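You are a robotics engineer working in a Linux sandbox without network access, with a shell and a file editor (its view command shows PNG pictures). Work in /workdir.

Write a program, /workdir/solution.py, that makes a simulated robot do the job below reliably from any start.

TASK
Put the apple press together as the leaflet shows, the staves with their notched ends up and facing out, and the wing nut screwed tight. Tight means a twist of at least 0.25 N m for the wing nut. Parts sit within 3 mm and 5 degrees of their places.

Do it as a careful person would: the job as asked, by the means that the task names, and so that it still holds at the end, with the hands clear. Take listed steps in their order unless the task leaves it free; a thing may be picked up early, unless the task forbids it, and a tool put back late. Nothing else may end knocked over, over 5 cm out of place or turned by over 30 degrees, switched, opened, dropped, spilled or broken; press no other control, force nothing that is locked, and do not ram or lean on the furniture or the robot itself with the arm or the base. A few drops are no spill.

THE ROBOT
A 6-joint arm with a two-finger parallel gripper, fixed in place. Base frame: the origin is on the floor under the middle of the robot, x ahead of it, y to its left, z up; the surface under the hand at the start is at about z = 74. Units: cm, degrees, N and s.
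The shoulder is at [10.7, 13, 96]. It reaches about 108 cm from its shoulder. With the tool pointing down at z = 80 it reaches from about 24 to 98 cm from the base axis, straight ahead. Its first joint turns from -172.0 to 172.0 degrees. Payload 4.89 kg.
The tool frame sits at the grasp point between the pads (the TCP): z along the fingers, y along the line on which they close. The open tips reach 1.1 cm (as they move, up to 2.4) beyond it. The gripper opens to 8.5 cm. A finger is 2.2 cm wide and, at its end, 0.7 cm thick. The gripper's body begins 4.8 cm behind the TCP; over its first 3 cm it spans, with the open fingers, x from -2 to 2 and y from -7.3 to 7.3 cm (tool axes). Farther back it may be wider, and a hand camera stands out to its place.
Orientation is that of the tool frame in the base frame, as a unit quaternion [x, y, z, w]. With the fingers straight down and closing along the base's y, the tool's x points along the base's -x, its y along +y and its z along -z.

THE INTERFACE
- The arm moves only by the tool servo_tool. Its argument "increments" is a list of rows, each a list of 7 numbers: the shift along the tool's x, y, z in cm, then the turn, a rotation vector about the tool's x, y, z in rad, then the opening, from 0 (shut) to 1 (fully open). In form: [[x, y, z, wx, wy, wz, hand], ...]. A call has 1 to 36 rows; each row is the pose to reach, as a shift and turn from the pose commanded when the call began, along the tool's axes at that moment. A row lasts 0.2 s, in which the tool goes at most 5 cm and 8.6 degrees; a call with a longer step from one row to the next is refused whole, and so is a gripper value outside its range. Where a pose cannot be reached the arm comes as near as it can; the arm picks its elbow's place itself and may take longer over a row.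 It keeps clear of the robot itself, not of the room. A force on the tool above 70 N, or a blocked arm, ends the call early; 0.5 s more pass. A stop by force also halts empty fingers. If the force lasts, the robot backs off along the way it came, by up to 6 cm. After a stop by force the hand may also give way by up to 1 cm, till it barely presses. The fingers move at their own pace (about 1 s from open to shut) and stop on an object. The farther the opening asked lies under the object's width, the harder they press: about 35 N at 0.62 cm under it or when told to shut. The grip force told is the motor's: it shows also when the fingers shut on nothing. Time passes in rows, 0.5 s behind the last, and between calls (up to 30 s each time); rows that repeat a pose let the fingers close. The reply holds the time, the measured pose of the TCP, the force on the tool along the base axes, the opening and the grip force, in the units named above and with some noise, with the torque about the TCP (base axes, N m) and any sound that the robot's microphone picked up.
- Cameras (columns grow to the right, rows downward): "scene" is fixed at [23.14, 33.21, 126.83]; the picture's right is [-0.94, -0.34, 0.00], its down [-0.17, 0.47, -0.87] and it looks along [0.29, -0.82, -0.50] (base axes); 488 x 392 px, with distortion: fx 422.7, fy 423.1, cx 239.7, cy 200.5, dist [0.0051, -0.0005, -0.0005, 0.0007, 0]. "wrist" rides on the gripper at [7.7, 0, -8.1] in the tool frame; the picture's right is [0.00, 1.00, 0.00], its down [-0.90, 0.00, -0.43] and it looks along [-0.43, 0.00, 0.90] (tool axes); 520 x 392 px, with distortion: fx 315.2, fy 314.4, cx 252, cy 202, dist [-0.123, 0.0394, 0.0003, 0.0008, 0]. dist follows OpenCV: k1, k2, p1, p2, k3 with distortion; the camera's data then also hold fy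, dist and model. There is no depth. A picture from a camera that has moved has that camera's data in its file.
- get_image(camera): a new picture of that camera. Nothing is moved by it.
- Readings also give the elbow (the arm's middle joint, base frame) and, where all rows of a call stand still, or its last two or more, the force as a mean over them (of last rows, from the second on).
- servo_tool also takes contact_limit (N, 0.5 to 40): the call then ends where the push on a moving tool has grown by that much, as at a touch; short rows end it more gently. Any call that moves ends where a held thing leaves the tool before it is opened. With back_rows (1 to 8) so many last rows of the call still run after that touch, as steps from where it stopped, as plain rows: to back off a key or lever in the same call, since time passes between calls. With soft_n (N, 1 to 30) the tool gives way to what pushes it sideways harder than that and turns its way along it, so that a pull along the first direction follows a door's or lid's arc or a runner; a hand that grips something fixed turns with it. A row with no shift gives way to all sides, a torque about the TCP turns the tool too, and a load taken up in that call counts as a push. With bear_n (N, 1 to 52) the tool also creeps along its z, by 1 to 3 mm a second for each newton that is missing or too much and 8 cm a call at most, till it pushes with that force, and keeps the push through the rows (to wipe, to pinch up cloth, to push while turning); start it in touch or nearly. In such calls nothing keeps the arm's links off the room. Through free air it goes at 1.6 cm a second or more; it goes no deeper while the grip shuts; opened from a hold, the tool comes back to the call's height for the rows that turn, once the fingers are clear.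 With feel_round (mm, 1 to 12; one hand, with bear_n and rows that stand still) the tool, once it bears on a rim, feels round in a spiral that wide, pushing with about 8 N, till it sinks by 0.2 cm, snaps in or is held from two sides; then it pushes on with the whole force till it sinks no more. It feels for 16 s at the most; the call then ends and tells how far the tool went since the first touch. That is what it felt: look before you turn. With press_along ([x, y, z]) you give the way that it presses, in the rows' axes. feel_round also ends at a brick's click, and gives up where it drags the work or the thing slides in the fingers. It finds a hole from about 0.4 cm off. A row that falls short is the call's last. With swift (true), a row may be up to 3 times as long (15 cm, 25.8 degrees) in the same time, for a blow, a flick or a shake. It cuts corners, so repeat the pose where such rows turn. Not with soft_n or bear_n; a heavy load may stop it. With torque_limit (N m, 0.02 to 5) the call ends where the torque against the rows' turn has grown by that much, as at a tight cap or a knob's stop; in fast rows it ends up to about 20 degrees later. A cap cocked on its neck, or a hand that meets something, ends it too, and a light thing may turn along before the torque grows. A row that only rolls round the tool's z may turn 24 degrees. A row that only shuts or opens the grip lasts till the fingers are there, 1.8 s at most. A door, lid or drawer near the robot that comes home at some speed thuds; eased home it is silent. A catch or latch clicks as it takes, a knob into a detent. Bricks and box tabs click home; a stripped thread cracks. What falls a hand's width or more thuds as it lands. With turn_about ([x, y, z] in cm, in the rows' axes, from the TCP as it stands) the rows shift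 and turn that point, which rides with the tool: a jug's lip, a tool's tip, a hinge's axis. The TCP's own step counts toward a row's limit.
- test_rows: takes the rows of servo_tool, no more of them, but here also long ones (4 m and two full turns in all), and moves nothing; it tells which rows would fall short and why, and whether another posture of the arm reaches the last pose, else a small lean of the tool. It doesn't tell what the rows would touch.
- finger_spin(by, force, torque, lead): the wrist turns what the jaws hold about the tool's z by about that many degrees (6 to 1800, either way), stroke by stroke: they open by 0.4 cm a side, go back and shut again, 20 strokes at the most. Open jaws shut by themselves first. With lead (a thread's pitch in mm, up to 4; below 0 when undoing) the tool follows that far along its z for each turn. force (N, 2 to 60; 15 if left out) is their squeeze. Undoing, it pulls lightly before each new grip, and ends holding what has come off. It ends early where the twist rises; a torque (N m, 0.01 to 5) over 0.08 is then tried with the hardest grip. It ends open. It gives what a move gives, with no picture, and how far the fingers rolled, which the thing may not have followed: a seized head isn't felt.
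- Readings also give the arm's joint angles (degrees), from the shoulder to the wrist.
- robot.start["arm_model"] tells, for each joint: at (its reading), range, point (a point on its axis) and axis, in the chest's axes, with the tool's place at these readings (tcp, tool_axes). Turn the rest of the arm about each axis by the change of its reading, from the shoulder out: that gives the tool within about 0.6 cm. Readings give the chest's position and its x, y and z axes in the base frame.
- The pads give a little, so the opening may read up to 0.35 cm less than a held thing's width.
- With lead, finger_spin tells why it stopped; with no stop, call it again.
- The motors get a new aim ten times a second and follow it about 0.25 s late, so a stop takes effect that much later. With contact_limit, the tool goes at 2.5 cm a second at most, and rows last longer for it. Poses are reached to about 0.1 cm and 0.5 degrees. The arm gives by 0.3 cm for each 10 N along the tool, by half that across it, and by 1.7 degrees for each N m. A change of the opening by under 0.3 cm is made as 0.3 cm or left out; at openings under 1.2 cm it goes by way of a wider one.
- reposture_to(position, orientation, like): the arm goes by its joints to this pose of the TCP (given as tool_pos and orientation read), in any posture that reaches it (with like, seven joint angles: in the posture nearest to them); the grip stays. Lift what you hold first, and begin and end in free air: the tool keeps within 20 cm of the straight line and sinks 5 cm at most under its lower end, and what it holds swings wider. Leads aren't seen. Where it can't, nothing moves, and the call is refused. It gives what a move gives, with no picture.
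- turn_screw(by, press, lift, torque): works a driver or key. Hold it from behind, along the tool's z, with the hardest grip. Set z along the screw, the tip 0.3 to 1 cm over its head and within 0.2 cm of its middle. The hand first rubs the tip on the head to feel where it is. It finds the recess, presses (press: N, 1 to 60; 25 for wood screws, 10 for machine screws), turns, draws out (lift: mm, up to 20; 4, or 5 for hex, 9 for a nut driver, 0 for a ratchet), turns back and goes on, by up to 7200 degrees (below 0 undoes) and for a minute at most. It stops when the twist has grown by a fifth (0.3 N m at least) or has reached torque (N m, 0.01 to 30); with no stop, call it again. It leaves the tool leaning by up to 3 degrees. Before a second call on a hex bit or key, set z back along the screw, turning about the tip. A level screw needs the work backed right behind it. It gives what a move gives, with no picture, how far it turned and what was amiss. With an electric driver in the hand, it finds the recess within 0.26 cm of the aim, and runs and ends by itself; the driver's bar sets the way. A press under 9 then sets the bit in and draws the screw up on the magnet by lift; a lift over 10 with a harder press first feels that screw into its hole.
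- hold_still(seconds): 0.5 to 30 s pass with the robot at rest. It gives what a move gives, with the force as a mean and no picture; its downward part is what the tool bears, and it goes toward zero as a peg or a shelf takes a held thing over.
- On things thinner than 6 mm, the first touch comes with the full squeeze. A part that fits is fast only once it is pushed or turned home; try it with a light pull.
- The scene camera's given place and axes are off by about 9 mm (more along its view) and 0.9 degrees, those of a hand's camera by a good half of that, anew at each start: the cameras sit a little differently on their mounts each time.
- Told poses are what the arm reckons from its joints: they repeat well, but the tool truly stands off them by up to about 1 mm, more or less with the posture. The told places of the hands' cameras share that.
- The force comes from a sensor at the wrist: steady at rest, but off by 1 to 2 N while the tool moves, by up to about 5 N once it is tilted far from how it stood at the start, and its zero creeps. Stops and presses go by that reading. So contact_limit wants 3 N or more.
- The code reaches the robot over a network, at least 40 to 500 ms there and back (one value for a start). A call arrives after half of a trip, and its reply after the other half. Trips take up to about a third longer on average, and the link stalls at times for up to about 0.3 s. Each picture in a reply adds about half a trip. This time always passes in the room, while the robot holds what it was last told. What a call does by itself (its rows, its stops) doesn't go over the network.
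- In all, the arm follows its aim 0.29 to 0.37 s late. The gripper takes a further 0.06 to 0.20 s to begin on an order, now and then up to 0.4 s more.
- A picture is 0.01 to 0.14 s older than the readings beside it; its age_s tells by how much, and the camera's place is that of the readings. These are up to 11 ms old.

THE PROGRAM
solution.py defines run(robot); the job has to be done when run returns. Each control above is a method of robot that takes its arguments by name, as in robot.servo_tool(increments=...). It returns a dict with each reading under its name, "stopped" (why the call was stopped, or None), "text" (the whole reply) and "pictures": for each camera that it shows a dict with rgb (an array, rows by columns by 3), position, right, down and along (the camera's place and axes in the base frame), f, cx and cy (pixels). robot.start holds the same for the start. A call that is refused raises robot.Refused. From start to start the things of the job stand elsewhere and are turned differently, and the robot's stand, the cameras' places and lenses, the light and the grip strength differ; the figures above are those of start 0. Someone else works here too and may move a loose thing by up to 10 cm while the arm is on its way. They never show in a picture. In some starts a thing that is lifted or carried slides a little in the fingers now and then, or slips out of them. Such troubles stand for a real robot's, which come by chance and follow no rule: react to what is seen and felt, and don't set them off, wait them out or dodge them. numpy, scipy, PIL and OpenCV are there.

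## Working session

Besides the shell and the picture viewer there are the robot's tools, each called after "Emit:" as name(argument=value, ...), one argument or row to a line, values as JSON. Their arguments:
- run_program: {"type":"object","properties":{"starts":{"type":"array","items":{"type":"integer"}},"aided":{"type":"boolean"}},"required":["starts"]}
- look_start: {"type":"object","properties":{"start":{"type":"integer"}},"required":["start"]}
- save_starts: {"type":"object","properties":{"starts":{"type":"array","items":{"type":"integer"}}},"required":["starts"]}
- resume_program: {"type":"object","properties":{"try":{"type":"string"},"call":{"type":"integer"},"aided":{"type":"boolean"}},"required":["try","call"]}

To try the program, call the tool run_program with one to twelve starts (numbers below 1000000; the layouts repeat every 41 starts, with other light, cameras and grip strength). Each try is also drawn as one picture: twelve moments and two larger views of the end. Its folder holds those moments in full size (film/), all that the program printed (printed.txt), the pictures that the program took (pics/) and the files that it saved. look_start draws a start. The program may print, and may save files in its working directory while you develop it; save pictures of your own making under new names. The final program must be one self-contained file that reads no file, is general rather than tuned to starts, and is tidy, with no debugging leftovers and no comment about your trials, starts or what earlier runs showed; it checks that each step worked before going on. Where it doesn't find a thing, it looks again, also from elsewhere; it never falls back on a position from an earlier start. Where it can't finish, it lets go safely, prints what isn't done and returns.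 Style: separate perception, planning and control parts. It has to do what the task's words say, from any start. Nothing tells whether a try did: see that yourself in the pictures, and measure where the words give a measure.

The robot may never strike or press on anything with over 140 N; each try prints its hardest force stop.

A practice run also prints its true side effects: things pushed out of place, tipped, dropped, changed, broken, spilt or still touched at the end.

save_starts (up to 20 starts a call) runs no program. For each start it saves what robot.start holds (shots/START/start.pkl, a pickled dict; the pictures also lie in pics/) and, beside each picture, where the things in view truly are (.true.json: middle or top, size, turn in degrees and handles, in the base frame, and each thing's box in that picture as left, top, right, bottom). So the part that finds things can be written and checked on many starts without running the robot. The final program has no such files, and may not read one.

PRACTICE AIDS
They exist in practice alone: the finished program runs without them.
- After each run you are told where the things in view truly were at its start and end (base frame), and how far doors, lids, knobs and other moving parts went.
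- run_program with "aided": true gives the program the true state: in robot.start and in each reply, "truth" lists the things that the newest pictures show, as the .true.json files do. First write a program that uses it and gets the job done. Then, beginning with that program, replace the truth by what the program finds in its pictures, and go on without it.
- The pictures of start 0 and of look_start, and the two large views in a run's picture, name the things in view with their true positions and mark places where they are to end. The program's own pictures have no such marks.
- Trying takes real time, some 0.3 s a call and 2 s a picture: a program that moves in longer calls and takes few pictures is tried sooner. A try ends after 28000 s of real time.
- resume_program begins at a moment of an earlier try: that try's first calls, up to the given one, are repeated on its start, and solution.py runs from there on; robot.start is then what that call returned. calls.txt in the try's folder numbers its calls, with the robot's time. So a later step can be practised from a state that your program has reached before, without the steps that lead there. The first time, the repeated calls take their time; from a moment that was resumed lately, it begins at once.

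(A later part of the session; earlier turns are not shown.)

Emit:
run_program(
  starts=[1,2,3,4],
  aided=true,
)

```text
start 1: the program ran to its end; ended at 344 s after 227 calls; force stops 0; side effects: gk press stave2 is still touched; picture: runs/022_start1/film.png
truly, at the start (base frame, cm): press base middle [75.1, -35.8, 84.0], turned 179.0 degrees; oak stave middle [87.9, -2.9, 79.5], turned 41.0 degrees; oak stave middle [45.9, 0.0, 79.5], turned -122.0 degrees; oak stave middle [48.2, -16.6, 79.5], turned 165.0 degrees; oak stave middle [56.4, -51.3, 79.5], turned 1.0 degrees; oak stave middle [78.6, -21.2, 79.5], turned 111.0 degrees; oak stave middle [59.9, 3.4, 79.5], turned -46.0 degrees; oak stave middle [57.9, -19.6, 79.5], turned -148.0 degrees; oak stave middle [73.2, 13.5, 79.5], turned 159.0 degrees; steel strainer middle [69.7, -57.5, 75.2], turned -76.0 degrees; iron hoop middle [52.0, -65.0, 74.9], turned 77.0 degrees; beech follower middle [69.4, -71.7, 78.6], turned -174.0 degrees; pressing block middle [58.7, -38.4, 75.2], turned -42.0 degrees; brass collar middle [52.0, -8.8, 74.6], turned 107.0 degrees; wing nut middle [60.8, -8.2, 75.2], turned 78.0 degrees
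truly, at the end (base frame, cm): press base middle [75.1, -35.8, 84.0], turned 179.0 degrees; oak stave middle [68.9, -36.8, 82.5], turned -92.0 degrees; oak stave middle [70.8, -32.6, 82.5], turned -137.0 degrees; oak stave middle [70.7, -41.3, 84.2], turned -46.0 degrees; oak stave middle [74.9, -43.1, 82.5], turned -2.0 degrees; oak stave middle [79.4, -32.8, 82.5], turned 134.0 degrees; oak stave middle [79.2, -41.4, 82.5], turned 44.0 degrees; oak stave middle [75.2, -30.9, 82.5], turned 179.0 degrees; oak stave middle [81.1, -37.1, 82.5], turned 89.0 degrees; steel strainer middle [75.1, -36.9, 78.2], turned -91.0 degrees; iron hoop middle [52.0, -65.0, 74.9], turned 77.0 degrees; beech follower middle [69.4, -71.7, 78.6], turned -174.0 degrees; pressing block middle [58.7, -38.4, 75.2], turned -42.0 degrees; brass collar middle [52.0, -8.8, 74.6], turned 107.0 degrees; wing nut middle [60.8, -8.2, 75.2], turned 78.0 degrees; leaflet middle [98.4, -40.8, 87.3], turned -90.0 degrees
n [-0.06 -0.15  0.03 -0.45 -0.05 -0.07] t 310.5 STOP [3.3, -0.1, 1.6] 0.99 
   height 3.0342164173869577
STATE 207 t 313.6
stave [ 48.26 -16.58  79.5 ] cost 1.8 True lean 156.0
  confirm stave 0.91 [-0.05 -0.02 -0.   -0.    0.   -0.11]
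  confirm stave 0.86 [ 0.02  0.01 -0.    0.    0.   -0.17]
   shut t 326.6  [-0.8, -0.3, -1.0] 0.99 
  gripped 0.87 [-0.03  0.12 -0.09  0.09  0.25 -0.15]
  held 0.43 [-0.03 -0.37  0.06 -1.69  0.19  0.07]
  base 0.78 [-0.04  0.02  0.   -0.    0.    0.52]
   near [ 0.02  0.01  1.99  0.16 -0.13 -0.09]
   down [-0.   -0.03  1.83  0.12 -0.02 -0.06] t 339.7 STOP [1.5, 0.3, 0.6] 0.99 
   down [-0.   -0.04  1.82  0.22  0.02 -0.05] t 341.1 STOP [1.3, 0.2, 1.1] 0.99 
   down [-0.01 -0.04  1.83  0.17  0.12 -0.03] t 342.7 STOP [1.6, 0.4, 1.0] 0.99 
   down [ 0.02  0.03  1.8   0.42  0.11 -0.03] t 344.5 STOP [1.6, 0.7, 0.9] 0.99 
   height 4.805216144851187
END missed

start 2: the program ran to its end; ended at 351 s after 213 calls; force stops 0; side effects: gk press stave7 is still touched; picture: runs/022_start2/film.png
truly, at the start (base frame, cm): press base middle [81.6, -3.3, 84.0], turned -45.0 degrees; oak stave middle [83.2, 30.9, 79.5], turned 170.0 degrees; oak stave middle [71.7, 28.4, 79.5], turned -56.0 degrees; oak stave middle [64.9, 2.2, 79.5], turned -59.0 degrees; oak stave middle [88.8, 13.1, 79.5], turned 88.0 degrees; oak stave middle [44.3, 29.3, 79.5], turned 28.0 degrees; oak stave middle [52.5, -2.5, 79.5], turned -149.0 degrees; oak stave middle [44.6, 9.2, 79.5], turned 178.0 degrees; oak stave middle [49.6, 30.8, 79.5], turned 124.0 degrees; steel strainer middle [71.6, -18.6, 75.2], turned -152.0 degrees; iron hoop middle [94.0, -25.8, 74.9], turned 91.0 degrees; beech follower middle [105.2, -10.2, 78.6], turned -131.0 degrees; pressing block middle [58.7, 10.5, 75.2], turned -105.0 degrees; brass collar middle [65.4, 41.4, 74.6], turned -15.0 degrees; wing nut middle [60.8, -5.3, 75.2], turned 82.0 degrees; stave holder middle [66.5, 19.8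, 75.3], turned -45.0 degrees
truly, at the end (base frame, cm): press base middle [81.6, -3.3, 84.0], turned -45.0 degrees; oak stave middle [82.4, 3.6, 82.5], turned -180.0 degrees; oak stave middle [86.7, 1.9, 82.5], turned 135.0 degrees; oak stave middle [76.3, -2.4, 82.5], turned -90.0 degrees; oak stave middle [78.1, -6.7, 82.5], turned -45.0 degrees; oak stave middle [88.5, -2.4, 82.5], turned 90.0 degrees; oak stave middle [82.4, -8.5, 82.5], turned 0.0 degrees; oak stave middle [44.6, 9.2, 79.5], turned 178.0 degrees; oak stave middle [86.6, -6.8, 84.0], turned 45.0 degrees; steel strainer middle [82.4, -2.5, 78.2], turned -180.0 degrees; iron hoop middle [94.0, -25.8, 74.9], turned 91.0 degrees; beech follower middle [105.2, -10.2, 78.6], turned -131.0 degrees; pressing block middle [58.7, 10.5, 75.2], turned -105.0 degrees; brass collar middle [65.4, 41.4, 74.6], turned -15.0 degrees; wing nut middle [60.8, -5.3, 75.2], turned 82.0 degrees; leaflet middle [108.2, 14.6, 87.3], turned -45.0 degrees
 [ 0.    0.15 -0.08  0.45 -0.03 -0.2 ] t 317.7 STOP [-0.4, -0.8, 1.2] 1.01 
   height 2.912577930071606
STATE 194 t 321.1
stave [49.65 30.72 79.5 ] cost 1.7 True lean 156.0
  confirm stave 0.85 [-0.04  0.   -0.   -0.    0.    1.55]
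  confirm stave 0.76 [-0.01  0.04  0.   -0.    0.    0.14]
   shut t 333.9  [0.3, -2.2, 0.7] 1.01 
  gripped 0.79 [ 0.06  0.16 -0.02  0.24 -0.2   0.13]
  held 0.23 [-0.06 -0.42  0.05 -2.05  0.26 -0.07]
  base 0.72 [-0.04 -0.05 -0.   -0.   -0.   -0.39]
   near [-0.03 -0.    1.96 -0.04  0.14  0.12]
   down [ 0.01 -0.14  1.62 -0.21  0.09  0.06] t 345.7 STOP [0.4, -0.2, 0.4] 1.01 
   down [ 0.02 -0.15  1.6  -0.21  0.09  0.06] t 347.2 STOP [0.2, 0.4, -0.7] 1.01 
   down [-0.01 -0.23  1.5  -0.42  0.18  0.08] t 348.8 STOP [-0.5, -1.4, 0.2] 1.01 
   down [ 0.01 -0.23  1.45 -0.31  0.13  0.07] t 350.6 STOP [0.2, -0.7, -1.4] 1.01 
   height 4.445621820607386
END missed

start 3: the program ran to its end; ended at 278 s after 170 calls; force stops 0; side effects: none; picture: runs/022_start3/film.png
truly, at the start (base frame, cm): press base middle [40.1, -46.3, 84.0], turned 178.0 degrees; oak stave middle [32.3, -30.3, 79.5], turned -24.0 degrees; oak stave middle [30.8, -4.1, 79.5], turned 97.0 degrees; oak stave middle [62.2, -36.3, 79.5], turned -134.0 degrees; oak stave middle [41.9, -26.6, 79.5], turned -125.0 degrees; oak stave middle [59.7, -41.9, 79.5], turned 83.0 degrees; oak stave middle [63.3, -0.3, 79.5], turned 141.0 degrees; oak stave middle [67.5, -20.2, 79.5], turned 171.0 degrees; oak stave middle [31.4, -16.2, 79.5], turned 52.0 degrees; steel strainer middle [63.6, -50.8, 75.2], turned 90.0 degrees; iron hoop middle [40.1, -69.6, 74.9], turned -158.0 degrees; beech follower middle [64.1, -72.1, 78.6], turned -78.0 degrees; pressing block middle [41.7, -18.8, 75.2], turned -22.0 degrees; brass collar middle [51.1, 3.9, 74.6], turned 87.0 degrees; wing nut middle [67.2, -29.9, 75.2], turned 22.0 degrees; stave holder middle [56.0, -18.0, 75.3], turned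 -90.0 degrees
truly, at the end (base frame, cm): press base middle [40.1, -46.3, 84.0], turned 178.0 degrees; oak stave middle [44.3, -51.9, 82.5], turned 44.0 degrees; oak stave middle [30.8, -4.1, 79.5], turned 97.0 degrees; oak stave middle [40.3, -41.4, 82.5], turned 178.0 degrees; oak stave middle [35.7, -51.6, 82.5], turned -47.0 degrees; oak stave middle [35.9, -43.0, 82.5], turned -137.0 degrees; oak stave middle [63.3, -0.3, 79.5], turned 141.0 degrees; oak stave middle [62.6, -29.4, 74.7], turned 141.0 degrees; oak stave middle [31.4, -16.2, 79.5], turned 52.0 degrees; steel strainer middle [40.1, -47.5, 78.2], turned -47.0 degrees; iron hoop middle [40.1, -69.6, 74.9], turned -158.0 degrees; beech follower middle [64.1, -72.1, 78.6], turned -78.0 degrees; pressing block middle [41.7, -18.8, 75.2], turned -22.0 degrees; brass collar middle [51.1, 3.9, 74.6], turned 87.0 degrees; wing nut middle [67.2, -29.9, 75.2], turned 22.0 degrees; stave holder middle [56.0, -18.0, 75.3], turned -90.0 degrees
[ 67.57 -20.29  79.5 ] cost 1.6 True lean 140.0
  confirm stave 0.96 [-0.    0.01 -0.   -0.   -0.   -0.76]
  confirm stave 0.89 [ 0.03 -0.01 -0.   -0.    0.   -0.  ]
   shut t 271.4  [-0.1, 0.6, -1.8] 0.99 
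  gripped 0.86 [ 0.02 -0.11  0.08 -0.55 -0.12 -0.01]
setback stopped in row 7: the held thing left the tool; the commanded pose is now the measured one
t: 275.0
tool_pos: [62.31, -29.72, 95.85]
orientation: [0.278, 0.91, -0.081, 0.296]
contact_force: [0.1, 0.6, -1.5]
wrist_torque: [-0.13, -0.07, -0.1]
opening: 0.0
grip_force: 18.3
joint angles: [-42.2, 15.5, 0.0, 118.5, 169.3, 84.2, -6.4]
elbow: [14.9, -7.11, 136.98]
joints allow a turn about the tool's z of: [180.0, -160.0]
chest position: [-0.01, 0.01, 96.0]
chest axes: [[1.0, 0.0, 0.0], [0.0, 1.0, 0.0], [0.0, 0.0, 1.0]]
heard: thud
stopped in row 7: the held thing left the tool; the commanded pose is now the measured one
END lost

start 4: the program ran to its end; ended at 212 s after 126 calls; force stops 0; side effects: gk press stave2 is still touched; picture: runs/022_start4/film.png
truly, at the start (base frame, cm): press base middle [40.9, 60.0, 84.0], turned -175.0 degrees; oak stave middle [15.0, 48.5, 79.5], turned 116.0 degrees; oak stave middle [12.7, 74.0, 79.5], turned 3.0 degrees; oak stave middle [21.3, 46.2, 79.5], turned 174.0 degrees; oak stave middle [57.4, 75.9, 79.5], turned 179.0 degrees; oak stave middle [1.8, 48.2, 79.5], turned -137.0 degrees; oak stave middle [26.9, 72.7, 79.5], turned -116.0 degrees; oak stave middle [7.3, 85.7, 79.5], turned 116.0 degrees; oak stave middle [42.6, 43.6, 79.5], turned 82.0 degrees; steel strainer middle [60.7, 57.1, 75.2], turned 2.0 degrees; iron hoop middle [80.2, 51.1, 74.9], turned -157.0 degrees; beech follower middle [75.5, 74.0, 78.6], turned -156.0 degrees; pressing block middle [22.6, 51.7, 75.2], turned -5.0 degrees; brass collar middle [6.3, 76.6, 74.6], turned -22.0 degrees; wing nut middle [7.4, 55.0, 75.2], turned 104.0 degrees; stave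 holder middle [13.0, 66.0, 75.3], turned 0.0 degrees
truly, at the end (base frame, cm): press base middle [40.9, 60.0, 84.0], turned -175.0 degrees; oak stave middle [15.0, 48.5, 79.5], turned 116.0 degrees; oak stave middle [44.8, 63.5, 82.5], turned 140.0 degrees; oak stave middle [35.0, 58.0, 84.3], turned -84.0 degrees; oak stave middle [57.4, 75.9, 79.5], turned 179.0 degrees; oak stave middle [1.8, 48.2, 79.5], turned -137.0 degrees; oak stave middle [41.5, 52.8, 82.5], turned 5.0 degrees; oak stave middle [7.3, 85.7, 79.5], turned 116.0 degrees; oak stave middle [42.6, 43.6, 79.5], turned 82.0 degrees; steel strainer middle [41.0, 58.9, 78.2], turned -10.0 degrees; iron hoop middle [80.2, 51.1, 74.9], turned -157.0 degrees; beech follower middle [75.5, 74.0, 78.6], turned -156.0 degrees; pressing block middle [22.6, 51.7, 75.2], turned -5.0 degrees; brass collar middle [6.3, 76.6, 74.6], turned -22.0 degrees; wing nut middle [7.4, 55.0, 75.2], turned 104.0 degrees; stave holder middle [13.0, 66.0, 75.3], turned 0.0 degrees
 [-0.01 -0.    0.12 -0.26  0.09 -0.04] t 173.7 STOP [-1.3, 0.5, 0.3] 1.01 
   height 3.113294751515582
STATE 103 t 176.8
stave [21.35 46.25 79.5 ] cost 0.5 True lean 140.0
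  confirm stave 0.84 [-0.    0.03 -0.   -0.    0.   -1.62]
  confirm stave 0.72 [ 0.03 -0.02 -0.    0.   -0.    0.11]
   shut t 194.5  [0.8, -1.7, 0.3] 1.01 
  gripped 0.33 [-0.14  0.26  0.08  0.63  0.3   0.11]
  held 0.76 [ 0.11 -0.26  0.03 -1.12 -0.18 -0.18]
  base 0.53 [-0.06 -0.02 -0.    0.    0.    0.02]
   near [-0.    0.1   2.07  0.07  0.2   0.02]
   down [-0.05  0.06  1.79  0.07  0.2   0.02] t 207.8 STOP [-0.7, -0.5, 1.1] 1.01 
   down [-0.06  0.07  1.79  0.07  0.2   0.02] t 209.1 STOP [-0.9, -0.8, 1.7] 1.01 
   down [-0.05  0.08  1.78  0.07  0.2   0.02] t 210.6 STOP [-1.1, -0.8, 1.4] 1.01 
   down [-0.08 -0.02  1.76  0.07  0.2   0.02] t 212.1 STOP [-1.4, -0.6, 0.6] 1.01 
   height 4.74855428752349
END missed
```

```bash
cd /workdir; for d in runs/02[2-5]_*; do echo $d; grep -a "setback\|END\|twist\|touched\|Error" $d/printed.txt | cut -c1-200; done
```

```text
runs/022_start1
END missed
runs/022_start2
END missed
runs/022_start3
setback moved
setback stopped in row 7: the held thing left the tool; the commanded pose is now the measured one
END lost
runs/022_start4
END missed
```

```bash
cd /workdir; wc -l dev/src/*.py dev/*.py; ls runs | tail -20
```

```text
   242 dev/src/a_geometry.py
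   175 dev/src/b_shapes.py
   260 dev/src/c_pictures.py
   190 dev/src/d_find.py
   397 dev/src/e_plan.py
    99 dev/src/f_arm.py
   239 dev/src/g_job.py
     8 dev/build.py
    21 dev/data.py
    17 dev/geo.py
    90 dev/lib0.py
     6 dev/off.py
    17 dev/sheet.py
    31 dev/show.py
   114 dev/survey_run.py
    15 dev/t10.py
     8 dev/t11.py
    13 dev/t12.py
    20 dev/t13.py
    26 dev/t14.py
    13 dev/t15.py
    15 dev/t2.py
    39 dev/t3.py
    18 dev/t4.py
    18 dev/t5.py
    11 dev/t6.py
    19 dev/t7.py
     7 dev/t8.py
    18 dev/t9.py
    15 dev/t_base.py
    56 dev/t_dims.py
    11 dev/tab.py
    16 dev/vis.py
    45 dev/x1.py
    14 dev/x2.py
    12 dev/x3.py
    36 dev/x_common.py
     1 dev/x_end.py
  2352 total
010_start32
010_start33
010_start37
010_start39
010_start5
011_start0
012_start0
013_start0
014_start0
015_start0
016_start0
017_start0
018_start0
019_start0
020_start0
021_start0
022_start1
022_start2
022_start3
022_start4
```

```bash
cd /workdir/dev; cat src/a_geometry.py src/b_shapes.py
```

```text
"""Puts the apple press together as its leaflet shows.

The parts go on in the leaflet's order: strainer, eight staves, hoop, follower,
pressing block, collar, wing nut.  The file has five parts: geometry and the
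shapes of things, perception, planning, control, and the job itself.
Lengths are in cm; poses are 4 x 4 matrices in the robot's base frame.
"""
import functools
import itertools
from collections import namedtuple

import cv2
import numpy as np
from scipy import ndimage
from scipy.spatial import ConvexHull
from scipy.spatial.transform import Rotation

# =============================================================================
# Geometry
# =============================================================================

TABLE = 74.0
UP = np.array([0.0, 0.0, 1.0])


def unit(v):
    v = np.asarray(v, float)
    return v / np.linalg.norm(v, axis=-1, keepdims=True)


def frame(rotation=np.eye(3), origin=(0, 0, 0)):
    pose = np.eye(4)
    pose[:3, :3], pose[:3, 3] = rotation, origin
    return pose


def shift(x=0.0, y=0.0, z=0.0):
    return frame(origin=(x, y, z))


def turn(axis, degrees):
    return frame(Rotation.from_euler(axis, degrees, degrees=True).as_matrix())


def flat(x, y, heading=0.0, z=TABLE):
    """The pose of something that stands upright."""
    return shift(x, y, z) @ turn("z", heading)


def inverse(pose):
    return frame(pose[:3, :3].T, -pose[:3, :3].T @ pose[:3, 3])


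def carry(pose, points):
    return np.asarray(points, float) @ pose[:3, :3].T + pose[:3, 3]


def from_twist(twist):
    """A pose from a shift and a rotation vector."""
    return frame(Rotation.from_rotvec(twist[3:]).as_matrix(), twist[:3])


def to_twist(pose):
    return np.r_[pose[:3, 3], Rotation.from_matrix(pose[:3, :3]).as_rotvec()]


def between(a, b, share):
    return a @ from_twist(to_twist(inverse(a) @ b) * share)


def gap(a, b):
    """Distance and angle in degrees between two poses."""
    twist = to_twist(inverse(a) @ b)
    return np.linalg.norm(twist[:3]), np.degrees(np.linalg.norm(twist[3:]))


def raised(pose, height):
    return shift(z=height) @ pose


def heading_of(pose):
    return np.degrees(np.arctan2(pose[1, 0], pose[0, 0]))


def lean_of(pose):
    return np.degrees(np.arccos(np.clip(pose[2, 2], -1, 1)))


def wrap(degrees, period=360.0):
    return (degrees + period / 2) % period - period / 2


def circle(radius, z=0.0, count=48, centre=(0, 0)):
    a = np.arange(count) * 2 * np.pi / count
    return np.c_[centre[0] + radius * np.cos(a), centre[1] + radius * np.sin(a), np.full(count, z)]


def grid(*axes):
    return np.stack(np.meshgrid(*axes, indexing="ij"), -1)


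def spread(starts, ends, spacing):
    """Points along line segments, and the index of the segment of each."""
    counts = np.maximum(1, np.round(np.linalg.norm(ends - starts, axis=1) / spacing)).astype(int)
    index = np.repeat(np.arange(len(starts)), counts)
    share = (np.arange(len(index)) - np.repeat(np.cumsum(counts) - counts, counts) + 0.5) / counts[index]
    return starts[index] + (ends - starts)[index] * share[:, None], index


class Solid:
    """A convex body, given by its corners."""

    def __init__(self, points):
        points = np.asarray(points, float)
        hull = ConvexHull(points)
        self.corners = points[hull.vertices]
        self.planes = np.unique(hull.equations.round(6), axis=0)
        face, side = np.nonzero(hull.neighbors > np.arange(len(hull.neighbors))[:, None])
        normals = np.stack([hull.equations[face, :3], hull.equations[hull.neighbors[face, side], :3]], 1)
        real = (normals[:, 0] * normals[:, 1]).sum(1) < 0.9999
        self.normals = normals[real]
        self.starts = points[hull.simplices[face, (side + 1) % 3]][real]
        self.ends = points[hull.simplices[face, (side + 2) % 3]][real]

    def distance(self, points):
        """A lower bound of each point's distance; below zero inside."""
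        return (points @ self.planes[:, :3].T + self.planes[:, 3]).max(-1)

    def crossed(self, eye, points, grow=0.0, beyond=False):
        """Whether the sight line to each point (or on past it) meets the body."""
        offset = self.planes[:, :3] @ eye + self.planes[:, 3] - grow
        slope = (points - eye) @ self.planes[:, :3].T
        where = -offset / np.where(np.abs(slope) < 1e-9, 1e-9, slope)
        enter = np.where(slope < 0, where, 0).max(1)
        leave = np.where(slope >= 0, where, np.inf if beyond else 1).min(1, initial=1e9)
        return enter < np.minimum(leave, 1e9 if beyond else 1)

    def skin(self, spacing):
        """Points all over the surface."""
        points = [self.corners, spread(self.starts, self.ends, 0.7 * spacing)[0]]
        low, high = self.corners.min(0), self.corners.max(0)
        inner = grid(*(np.linspace(a, b, int((b - a) / spacing) + 2) for a, b in zip(low, high))).reshape(-1, 3)
        depth = inner @ self.planes[:, :3].T + self.planes[:, 3]
        near = (depth.max(1) < 1e-6) & (depth.max(1) > -0.7 * spacing)
        return np.concatenate(points + [(inner - depth.max(1)[:, None] * self.planes[depth.argmax(1), :3])[near]])

    def outline(self, eye):
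        """The edges of the silhouette, with the outward direction at each."""
        facing = np.einsum("ijk,ik->ij", self.normals, eye - self.starts) > 0
        rim = facing[:, 0] != facing[:, 1]
        return self.starts[rim], self.ends[rim], self.normals[rim].sum(1)


def box(x, y, z):
    return Solid(list(itertools.product(x, y, z)))


class Drum(Solid):
    """An upright cylinder; its bore counts for distances only."""

    def __init__(self, radius, low, high, bore=-np.inf):
        count = 48 if radius > 3 else 24
        super().__init__(np.r_[circle(radius, low, count), circle(radius, high, count)])
        self.sizes = radius, low, high, bore

    def distance(self, points):
        radius, low, high, bore = self.sizes
        r, z = np.hypot(points[..., 0], points[..., 1]), points[..., 2]
        return np.maximum(np.maximum(r - radius, bore - r), np.maximum(low - z, z - high))


OUTLINE, SHADE, CREASE = range(3)


def dark_patch(loop, dark_inside=True, face=1.0):
    """The edges of a level loop (anticlockwise) where a face meets something darker."""
    loop = np.asarray(loop, float)
    ends = np.roll(loop, -1, 0)
    inward = unit(np.cross(UP, ends - loop))
    return loop, ends, inward if dark_inside else -inward, np.tile(UP * face, (len(loop), 1)), np.full(len(loop), SHADE)


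def crease(start, end, face):
    """An edge between two faces, either of which may be the darker."""
    return [start], [end], [np.cross(face, np.subtract(end, start))], [face], [CREASE]


class Shape:
    """A thing's form: convex solids of one colour, and dark patches and creases on their faces.

    Where given, only the solids of outlined show as edges, and those of bulk take up its room.
    """

    def __init__(self, name, colour, solids, patches=(), outlined=None, bulk=None):
        self.name, self.colour, self.solids = name, colour, solids
        self.outlined = solids if outlined is None else outlined
        self.bulk = bulk or solids
        self.patches = [np.concatenate(column) for column in zip(*patches)]
        self.corners = np.concatenate([solid.corners for solid in self.bulk])
        self.middle = (self.corners.min(0) + self.corners.max(0)) / 2
        self.radius = np.linalg.norm(self.corners - self.middle, axis=1).max()

    def distance(self, points):
        return np.min([solid.distance(points) for solid in self.bulk], 0)

    def hides(self, eye, points, grow=0.0):
        hidden = np.zeros(len(points), bool)
        for solid in self.solids:
            hidden |= solid.crossed(eye, points, grow)
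        return hidden

    def edges(self, eye, spacing):
        """Points on the edges seen from eye: place, whole edge, outward way, and kind."""
        found = []
        for solid in self.outlined:
            starts, ends, outward = solid.outline(eye)
            points, index = spread(starts, ends, spacing)
            free = np.ones(len(points), bool)
            for other in self.solids:
                if other is not solid:
                    free &= ~other.crossed(eye, points + 0.06 * unit(outward[index]), beyond=True)
            found.append((points[free], (ends - starts)[index][free], outward[index][free], np.full(free.sum(), OUTLINE)))
        if self.patches:
            starts, ends, dark, face, kind = self.patches
            points, index = spread(starts, ends, spacing)
            free = (unit(eye - points) * face[index]).sum(1) > 0.25
            free &= ~self.hides(eye, points + 0.03 * face[index], -0.01)
            found.append((points[free], (ends - starts)[index][free], dark[index][free], kind[index][free]))
        return [np.concatenate(column) for column in zip(*found)]


class Thing:
    """A shape at a pose, and the pictures that show it there."""

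    def __init__(self, shape, pose):
        self.shape, self.pose = shape, pose
        self.pictures = []

    @property
    def middle(self):
        return carry(self.pose, self.shape.middle)

# =============================================================================
# Shapes of the things and of the hand
# =============================================================================
# Each part's origin is the middle of its underside.  A stave's notch faces its +x.

RIM_RADIUS, RIM_TOP, PAN_RADIUS, PAN_BOTTOM = 9.48, 4.38, 9.15, 2.27
SPOUT_END, SPOUT_HALF, SPOUT_BOTTOM, SPOUT_TOP = 11.73, 1.08, 2.6, 4.1
RING_TOP, RING_INNER, RING_OUTER = 4.6, 5.0, 7.255
POCKET_INNER, POCKET_OUTER, POCKET_HALF, BULGE = 5.33, 6.8, 1.94, 0.27
FLOOR, SPINDLE_RADIUS, SPINDLE_TOP = 3.0, 0.6, 19.9
STAVE_HALF, STAVE_INNER, STAVE_OUTER, STAVE_NOTCH, STAVE_TIP = 1.88, 5.37, 6.77, 6.42, 6.09
STAVE_SHOULDER, STAVE_BEVEL, STAVE_HEIGHT = 8.6, 10.5, 11.0
STAVE_MIDDLE = (STAVE_INNER + STAVE_OUTER) / 2
SIEVE_RADIUS, SIEVE_TOP, SIEVE_INNER, SIEVE_OUTER, SIEVE_HOLE = 4.6, 0.38, 2.19, 3.78, 0.263
HUB_RADIUS, HUB_TOP, BORE = 1.2, 2.3, 0.665
HOOP_INNER, HOOP_OUTER, HOOP_HEIGHT, LUG_END, LUG_HALF = 6.52, 6.81, 1.72, 9.55, 0.66
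DISC_RADIUS, DISC_TOP, TUBE_RADIUS, TUBE_TOP = 4.93, 1.05, 1.47, 9.1
BLOCK_LONG, BLOCK_WIDE, BLOCK_TOP = 4.37, 2.08, 2.34
COLLAR_RADIUS, COLLAR_TOP = 1.83, 1.18
NUT_RADIUS, NUT_TOP, WING_HALF, NUT_SPAN = 1.18, 2.0, 0.33, 5.56
THREAD_START, PITCH = 19.4, 0.175
WING = [(1.1, 0.36), (2.19, 0.85), (2.78, 2.06), (2.65, 3.12), (2.31, 3.38), (1.73, 3.31), (1.1, 2.05)]
HOLDER_LONG, HOLDER_WIDE, HOLDER_PLATE = 10.6, 4.52, 0.5
RAIL_LONG, RAIL_INNER, RAIL_OUTER, RAIL_TOP = 10.54, 1.2, 4.22, 2.5
LEAFLET_HALF, LEAFLET_RIDGE, LEAFLET_TOP, LEAFLET_DEPTH = 21.07, 15.1, 27.3, 18.4


def arc_section(inner, outer, half, z):
    """A section with a flat inner side and a rounded outer side."""
    y = np.linspace(-half, half, 7)
    x = outer - BULGE * (y / half) ** 2
    return np.c_[np.r_[inner, x, inner], np.r_[-half, y, half], np.full(9, z)]


def octagon(apothem, z):
    return carry(turn("z", 22.5), circle(apothem / np.cos(np.pi / 8), z, 8))


def make_base():
    """The spout points along +x, in line with the first pocket."""
    pan = Solid(np.r_[circle(PAN_RADIUS, PAN_BOTTOM, 72), circle(RIM_RADIUS, RIM_TOP, 72)])
    spout = box((PAN_RADIUS - 0.2, SPOUT_END), (-SPOUT_HALF, SPOUT_HALF), (SPOUT_BOTTOM, SPOUT_TOP))
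    spindle = Drum(SPINDLE_RADIUS, FLOOR, SPINDLE_TOP)
    pocket = arc_section(POCKET_INNER, POCKET_OUTER, POCKET_HALF, RING_TOP)
    patches = [dark_patch(carry(turn("z", 45 * k), pocket)) for k in range(8)]
    patches.append(dark_patch(octagon(RING_OUTER, RING_TOP), dark_inside=False))
    bulk = [Drum(RIM_RADIUS, 0, RING_TOP, RING_INNER), Drum(RIM_RADIUS, 0, FLOOR), spout, spindle]
    shape = Shape("base", "red", [pan, spout, spindle], patches, outlined=[pan, spout], bulk=bulk)
    shape.hides = lambda eye, points, grow=0.0: spindle.crossed(eye, points, grow + 0.15)
    return shape


def make_stave():
    def section(outer, z, half=STAVE_HALF):
        return arc_section(STAVE_INNER, outer, half, z) - [STAVE_MIDDLE, 0, 0]

    body = Solid(np.r_[section(STAVE_OUTER, 0), section(STAVE_OUTER, STAVE_SHOULDER)])
    head = Solid(np.r_[section(STAVE_NOTCH, STAVE_SHOULDER - 1), section(STAVE_NOTCH, STAVE_BEVEL),
                       section(STAVE_TIP, STAVE_HEIGHT)])
    creases = []
    for side, (outer, z) in itertools.product((1, -1), ((STAVE_OUTER, STAVE_SHOULDER), (STAVE_TIP, STAVE_HEIGHT))):
        creases.append(crease(*section(outer, z)[::side][:2], (0, -side, 0)))
    return Shape("stave", "oak", [body, head], creases)


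def sieve_holes():
    return np.r_[circle(SIEVE_INNER, SIEVE_TOP, 8), circle(SIEVE_OUTER, SIEVE_TOP, 16)]


def make_strainer():
    patches = [dark_patch(circle(SIEVE_HOLE, SIEVE_TOP, 6, hole) + 0.0) for hole in sieve_holes()]
    patches.append(dark_patch(circle(BORE, HUB_TOP, 24)))
    solids = [Drum(SIEVE_RADIUS, 0, SIEVE_TOP), Drum(HUB_RADIUS, 0, HUB_TOP)]
    return Shape("strainer", "steel", solids, patches, outlined=[])


def make_hoop():
    count = 40
    outer, inner = circle(HOOP_OUTER, 0, count), circle(HOOP_INNER, 0, count)
    solids = []
    for k in range(count):
        foot = np.array([outer[k - 1], outer[k], inner[k - 1], inner[k]])
        solids.append(Solid(np.r_[foot, foot + HOOP_HEIGHT * UP]))
    lugs = [box((side * (HOOP_INNER + 0.1), side * LUG_END), (-LUG_HALF, LUG_HALF), (0, HOOP_HEIGHT)) for side in (1, -1)]
    return Shape("hoop", "iron", solids + lugs, bulk=[Drum(HOOP_OUTER, 0, HOOP_HEIGHT, HOOP_INNER)] + lugs)


def make_follower():
    solids = [Drum(DISC_RADIUS, 0, DISC_TOP), Drum(TUBE_RADIUS, 0.5, TUBE_TOP)]
    return Shape("follower", "beech", solids, [dark_patch(circle(BORE, TUBE_TOP, 24))])


def make_block():
    solid = box((-BLOCK_LONG, BLOCK_LONG), (-BLOCK_WIDE, BLOCK_WIDE), (0, BLOCK_TOP))
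    return Shape("block", "walnut", [solid])


def make_collar():
    return Shape("collar", "brass", [Drum(COLLAR_RADIUS, 0, COLLAR_TOP)])


def make_nut():
    wings = [Solid([(side * x, y, z) for x, z in WING for y in (-WING_HALF, WING_HALF)]) for side in (1, -1)]
    return Shape("wing nut", "red", [Drum(NUT_RADIUS - 0.02, 0, NUT_TOP)] + wings)


def make_holder():
    plate = box((-HOLDER_LONG, HOLDER_LONG), (-HOLDER_WIDE, HOLDER_WIDE), (0, HOLDER_PLATE))
    rails = [box((-RAIL_LONG, RAIL_LONG), (side * RAIL_INNER, side * RAIL_OUTER), (0, RAIL_TOP)) for side in (1, -1)]
    return Shape("stave holder", "pine", [plate] + rails)


def make_leaflet():
    """The origin is the middle of the lower edge; the sheet leans back toward +x."""
    section = [(0, 0), (LEAFLET_RIDGE, LEAFLET_TOP), (LEAFLET_DEPTH, 0)]
    return Shape("leaflet", "paper", [Solid([(x, y, z) for x, z in section for y in (-LEAFLET_HALF, LEAFLET_HALF)])])


BASE, STAVE, STRAINER, HOOP = make_base(), make_stave(), make_strainer(), make_hoop()
FOLLOWER, BLOCK, COLLAR, NUT = make_follower(), make_block(), make_collar(), make_nut()
LEAFLET = make_leaflet()
HOLDER = make_holder()

WIDEST = 8.5
PAD_GAP, PAD_HALF, PAD_TIP, PAD_RUBBER, PAD_BACK = 4.228, 1.09, 1.055, 0.14, -2.67
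CAMERA_MOUNT = shift(7.675, 0, -8.04) @ turn("y", -25.46) @ turn("z", 90)


def tip_reach(opening):
    """How far the fingertips stand beyond the grasp point."""
    return 5.72 * np.sqrt(1 - ((opening / 2 - 0.57) / 5.72) ** 2) - 3.31


@functools.lru_cache(None)
def make_hand(opening):
    """The gripper in the tool's frame; its bulk takes in the body and the camera."""
    h, tip = opening / 2, tip_reach(opening)
    knuckle = np.radians(46.0 * (1 - opening / WIDEST))
    elbow = (3.06 + 3.17 * np.cos(knuckle - 0.12), -8.3 + 3.17 * np.sin(knuckle - 0.12))

    def link(side, a, b, half_x, thick):
        ring = circle(thick, count=8)[:, :2]
        return Solid([(x, side * y, z) for y, z in np.r_[ring + a, ring + b] for x in (-half_x, half_x)])

    pads = [box((-1.1, 1.1), (side * h, side * (h + 0.72)), (tip - 3.75, tip)) for side in (1, -1)]
    rest = []
    for side in (1, -1):
        rest += [box((-0.8, 0.8), (side * (h + 0.7), side * (h + 1.4)), (tip - 4.5, tip - 0.8)),
                 link(side, (h + 0.75, tip - 4.45), (h + 2.55, tip - 5.1), 1.35, 0.62),
                 link(side, (h + 2.55, tip - 5.1), elbow, 1.2, 0.7),
                 link(side, (3.06, -8.3), elbow, 1.2, 0.7),
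                 link(side, (1.32, -7.7), (h + 0.75, tip - 4.45), 1.95, 0.6)]
    rest.append(box((-2, 2), (-4.3, 4.3), (-9.6, -6.5)))
    behind = [Drum(3.9, -15, -9.5), box((-5.4, -3), (-1.5, 1.5), (-12.8, -8.2)), box((3, 8), (-1.3, 1.3), (-13, -10.3)),
              Solid(carry(shift(8.2, 0, -10.3) @ turn("y", -25.5), box(*[(-1.5, 1.5)] * 3).corners))]
    return Shape("hand", "iron", pads + rest, bulk=pads + rest + behind)



def make_pad_marks():
    """Sharp edges on the two open pads: the tip, the far side, and two of the bright flank."""
    edges = []
    for side in (1, -1):
        inner, flank = side * PAD_GAP, side * (PAD_GAP + PAD_RUBBER)
        near, far = PAD_TIP - 3.5, PAD_TIP - 0.7
        edges += [((-0.6, inner, PAD_TIP), (0.6, inner, PAD_TIP), (0, 0, -1), (0, -side, 0)),
                  ((-PAD_HALF, inner, near), (-PAD_HALF, inner, far), (1, 0, 0), (0, -side, 0)),
                  ((PAD_HALF, flank, near), (PAD_HALF, flank, far), (0, -side, 0), (1, 0, 0)),
                  ((PAD_HALF, flank + side * 0.1, PAD_BACK), (PAD_HALF, flank + side * 0.55, PAD_BACK),
                   (0, 0, -1), (1, 0, 0))]
    marks = (*np.array(edges, float).swapaxes(0, 1), np.full(len(edges), SHADE))
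    return Shape("pads", "iron", [box((-1, 1), (-1, 1), (-30, -29))], [marks], outlined=[])


PAD_MARKS = make_pad_marks()
```

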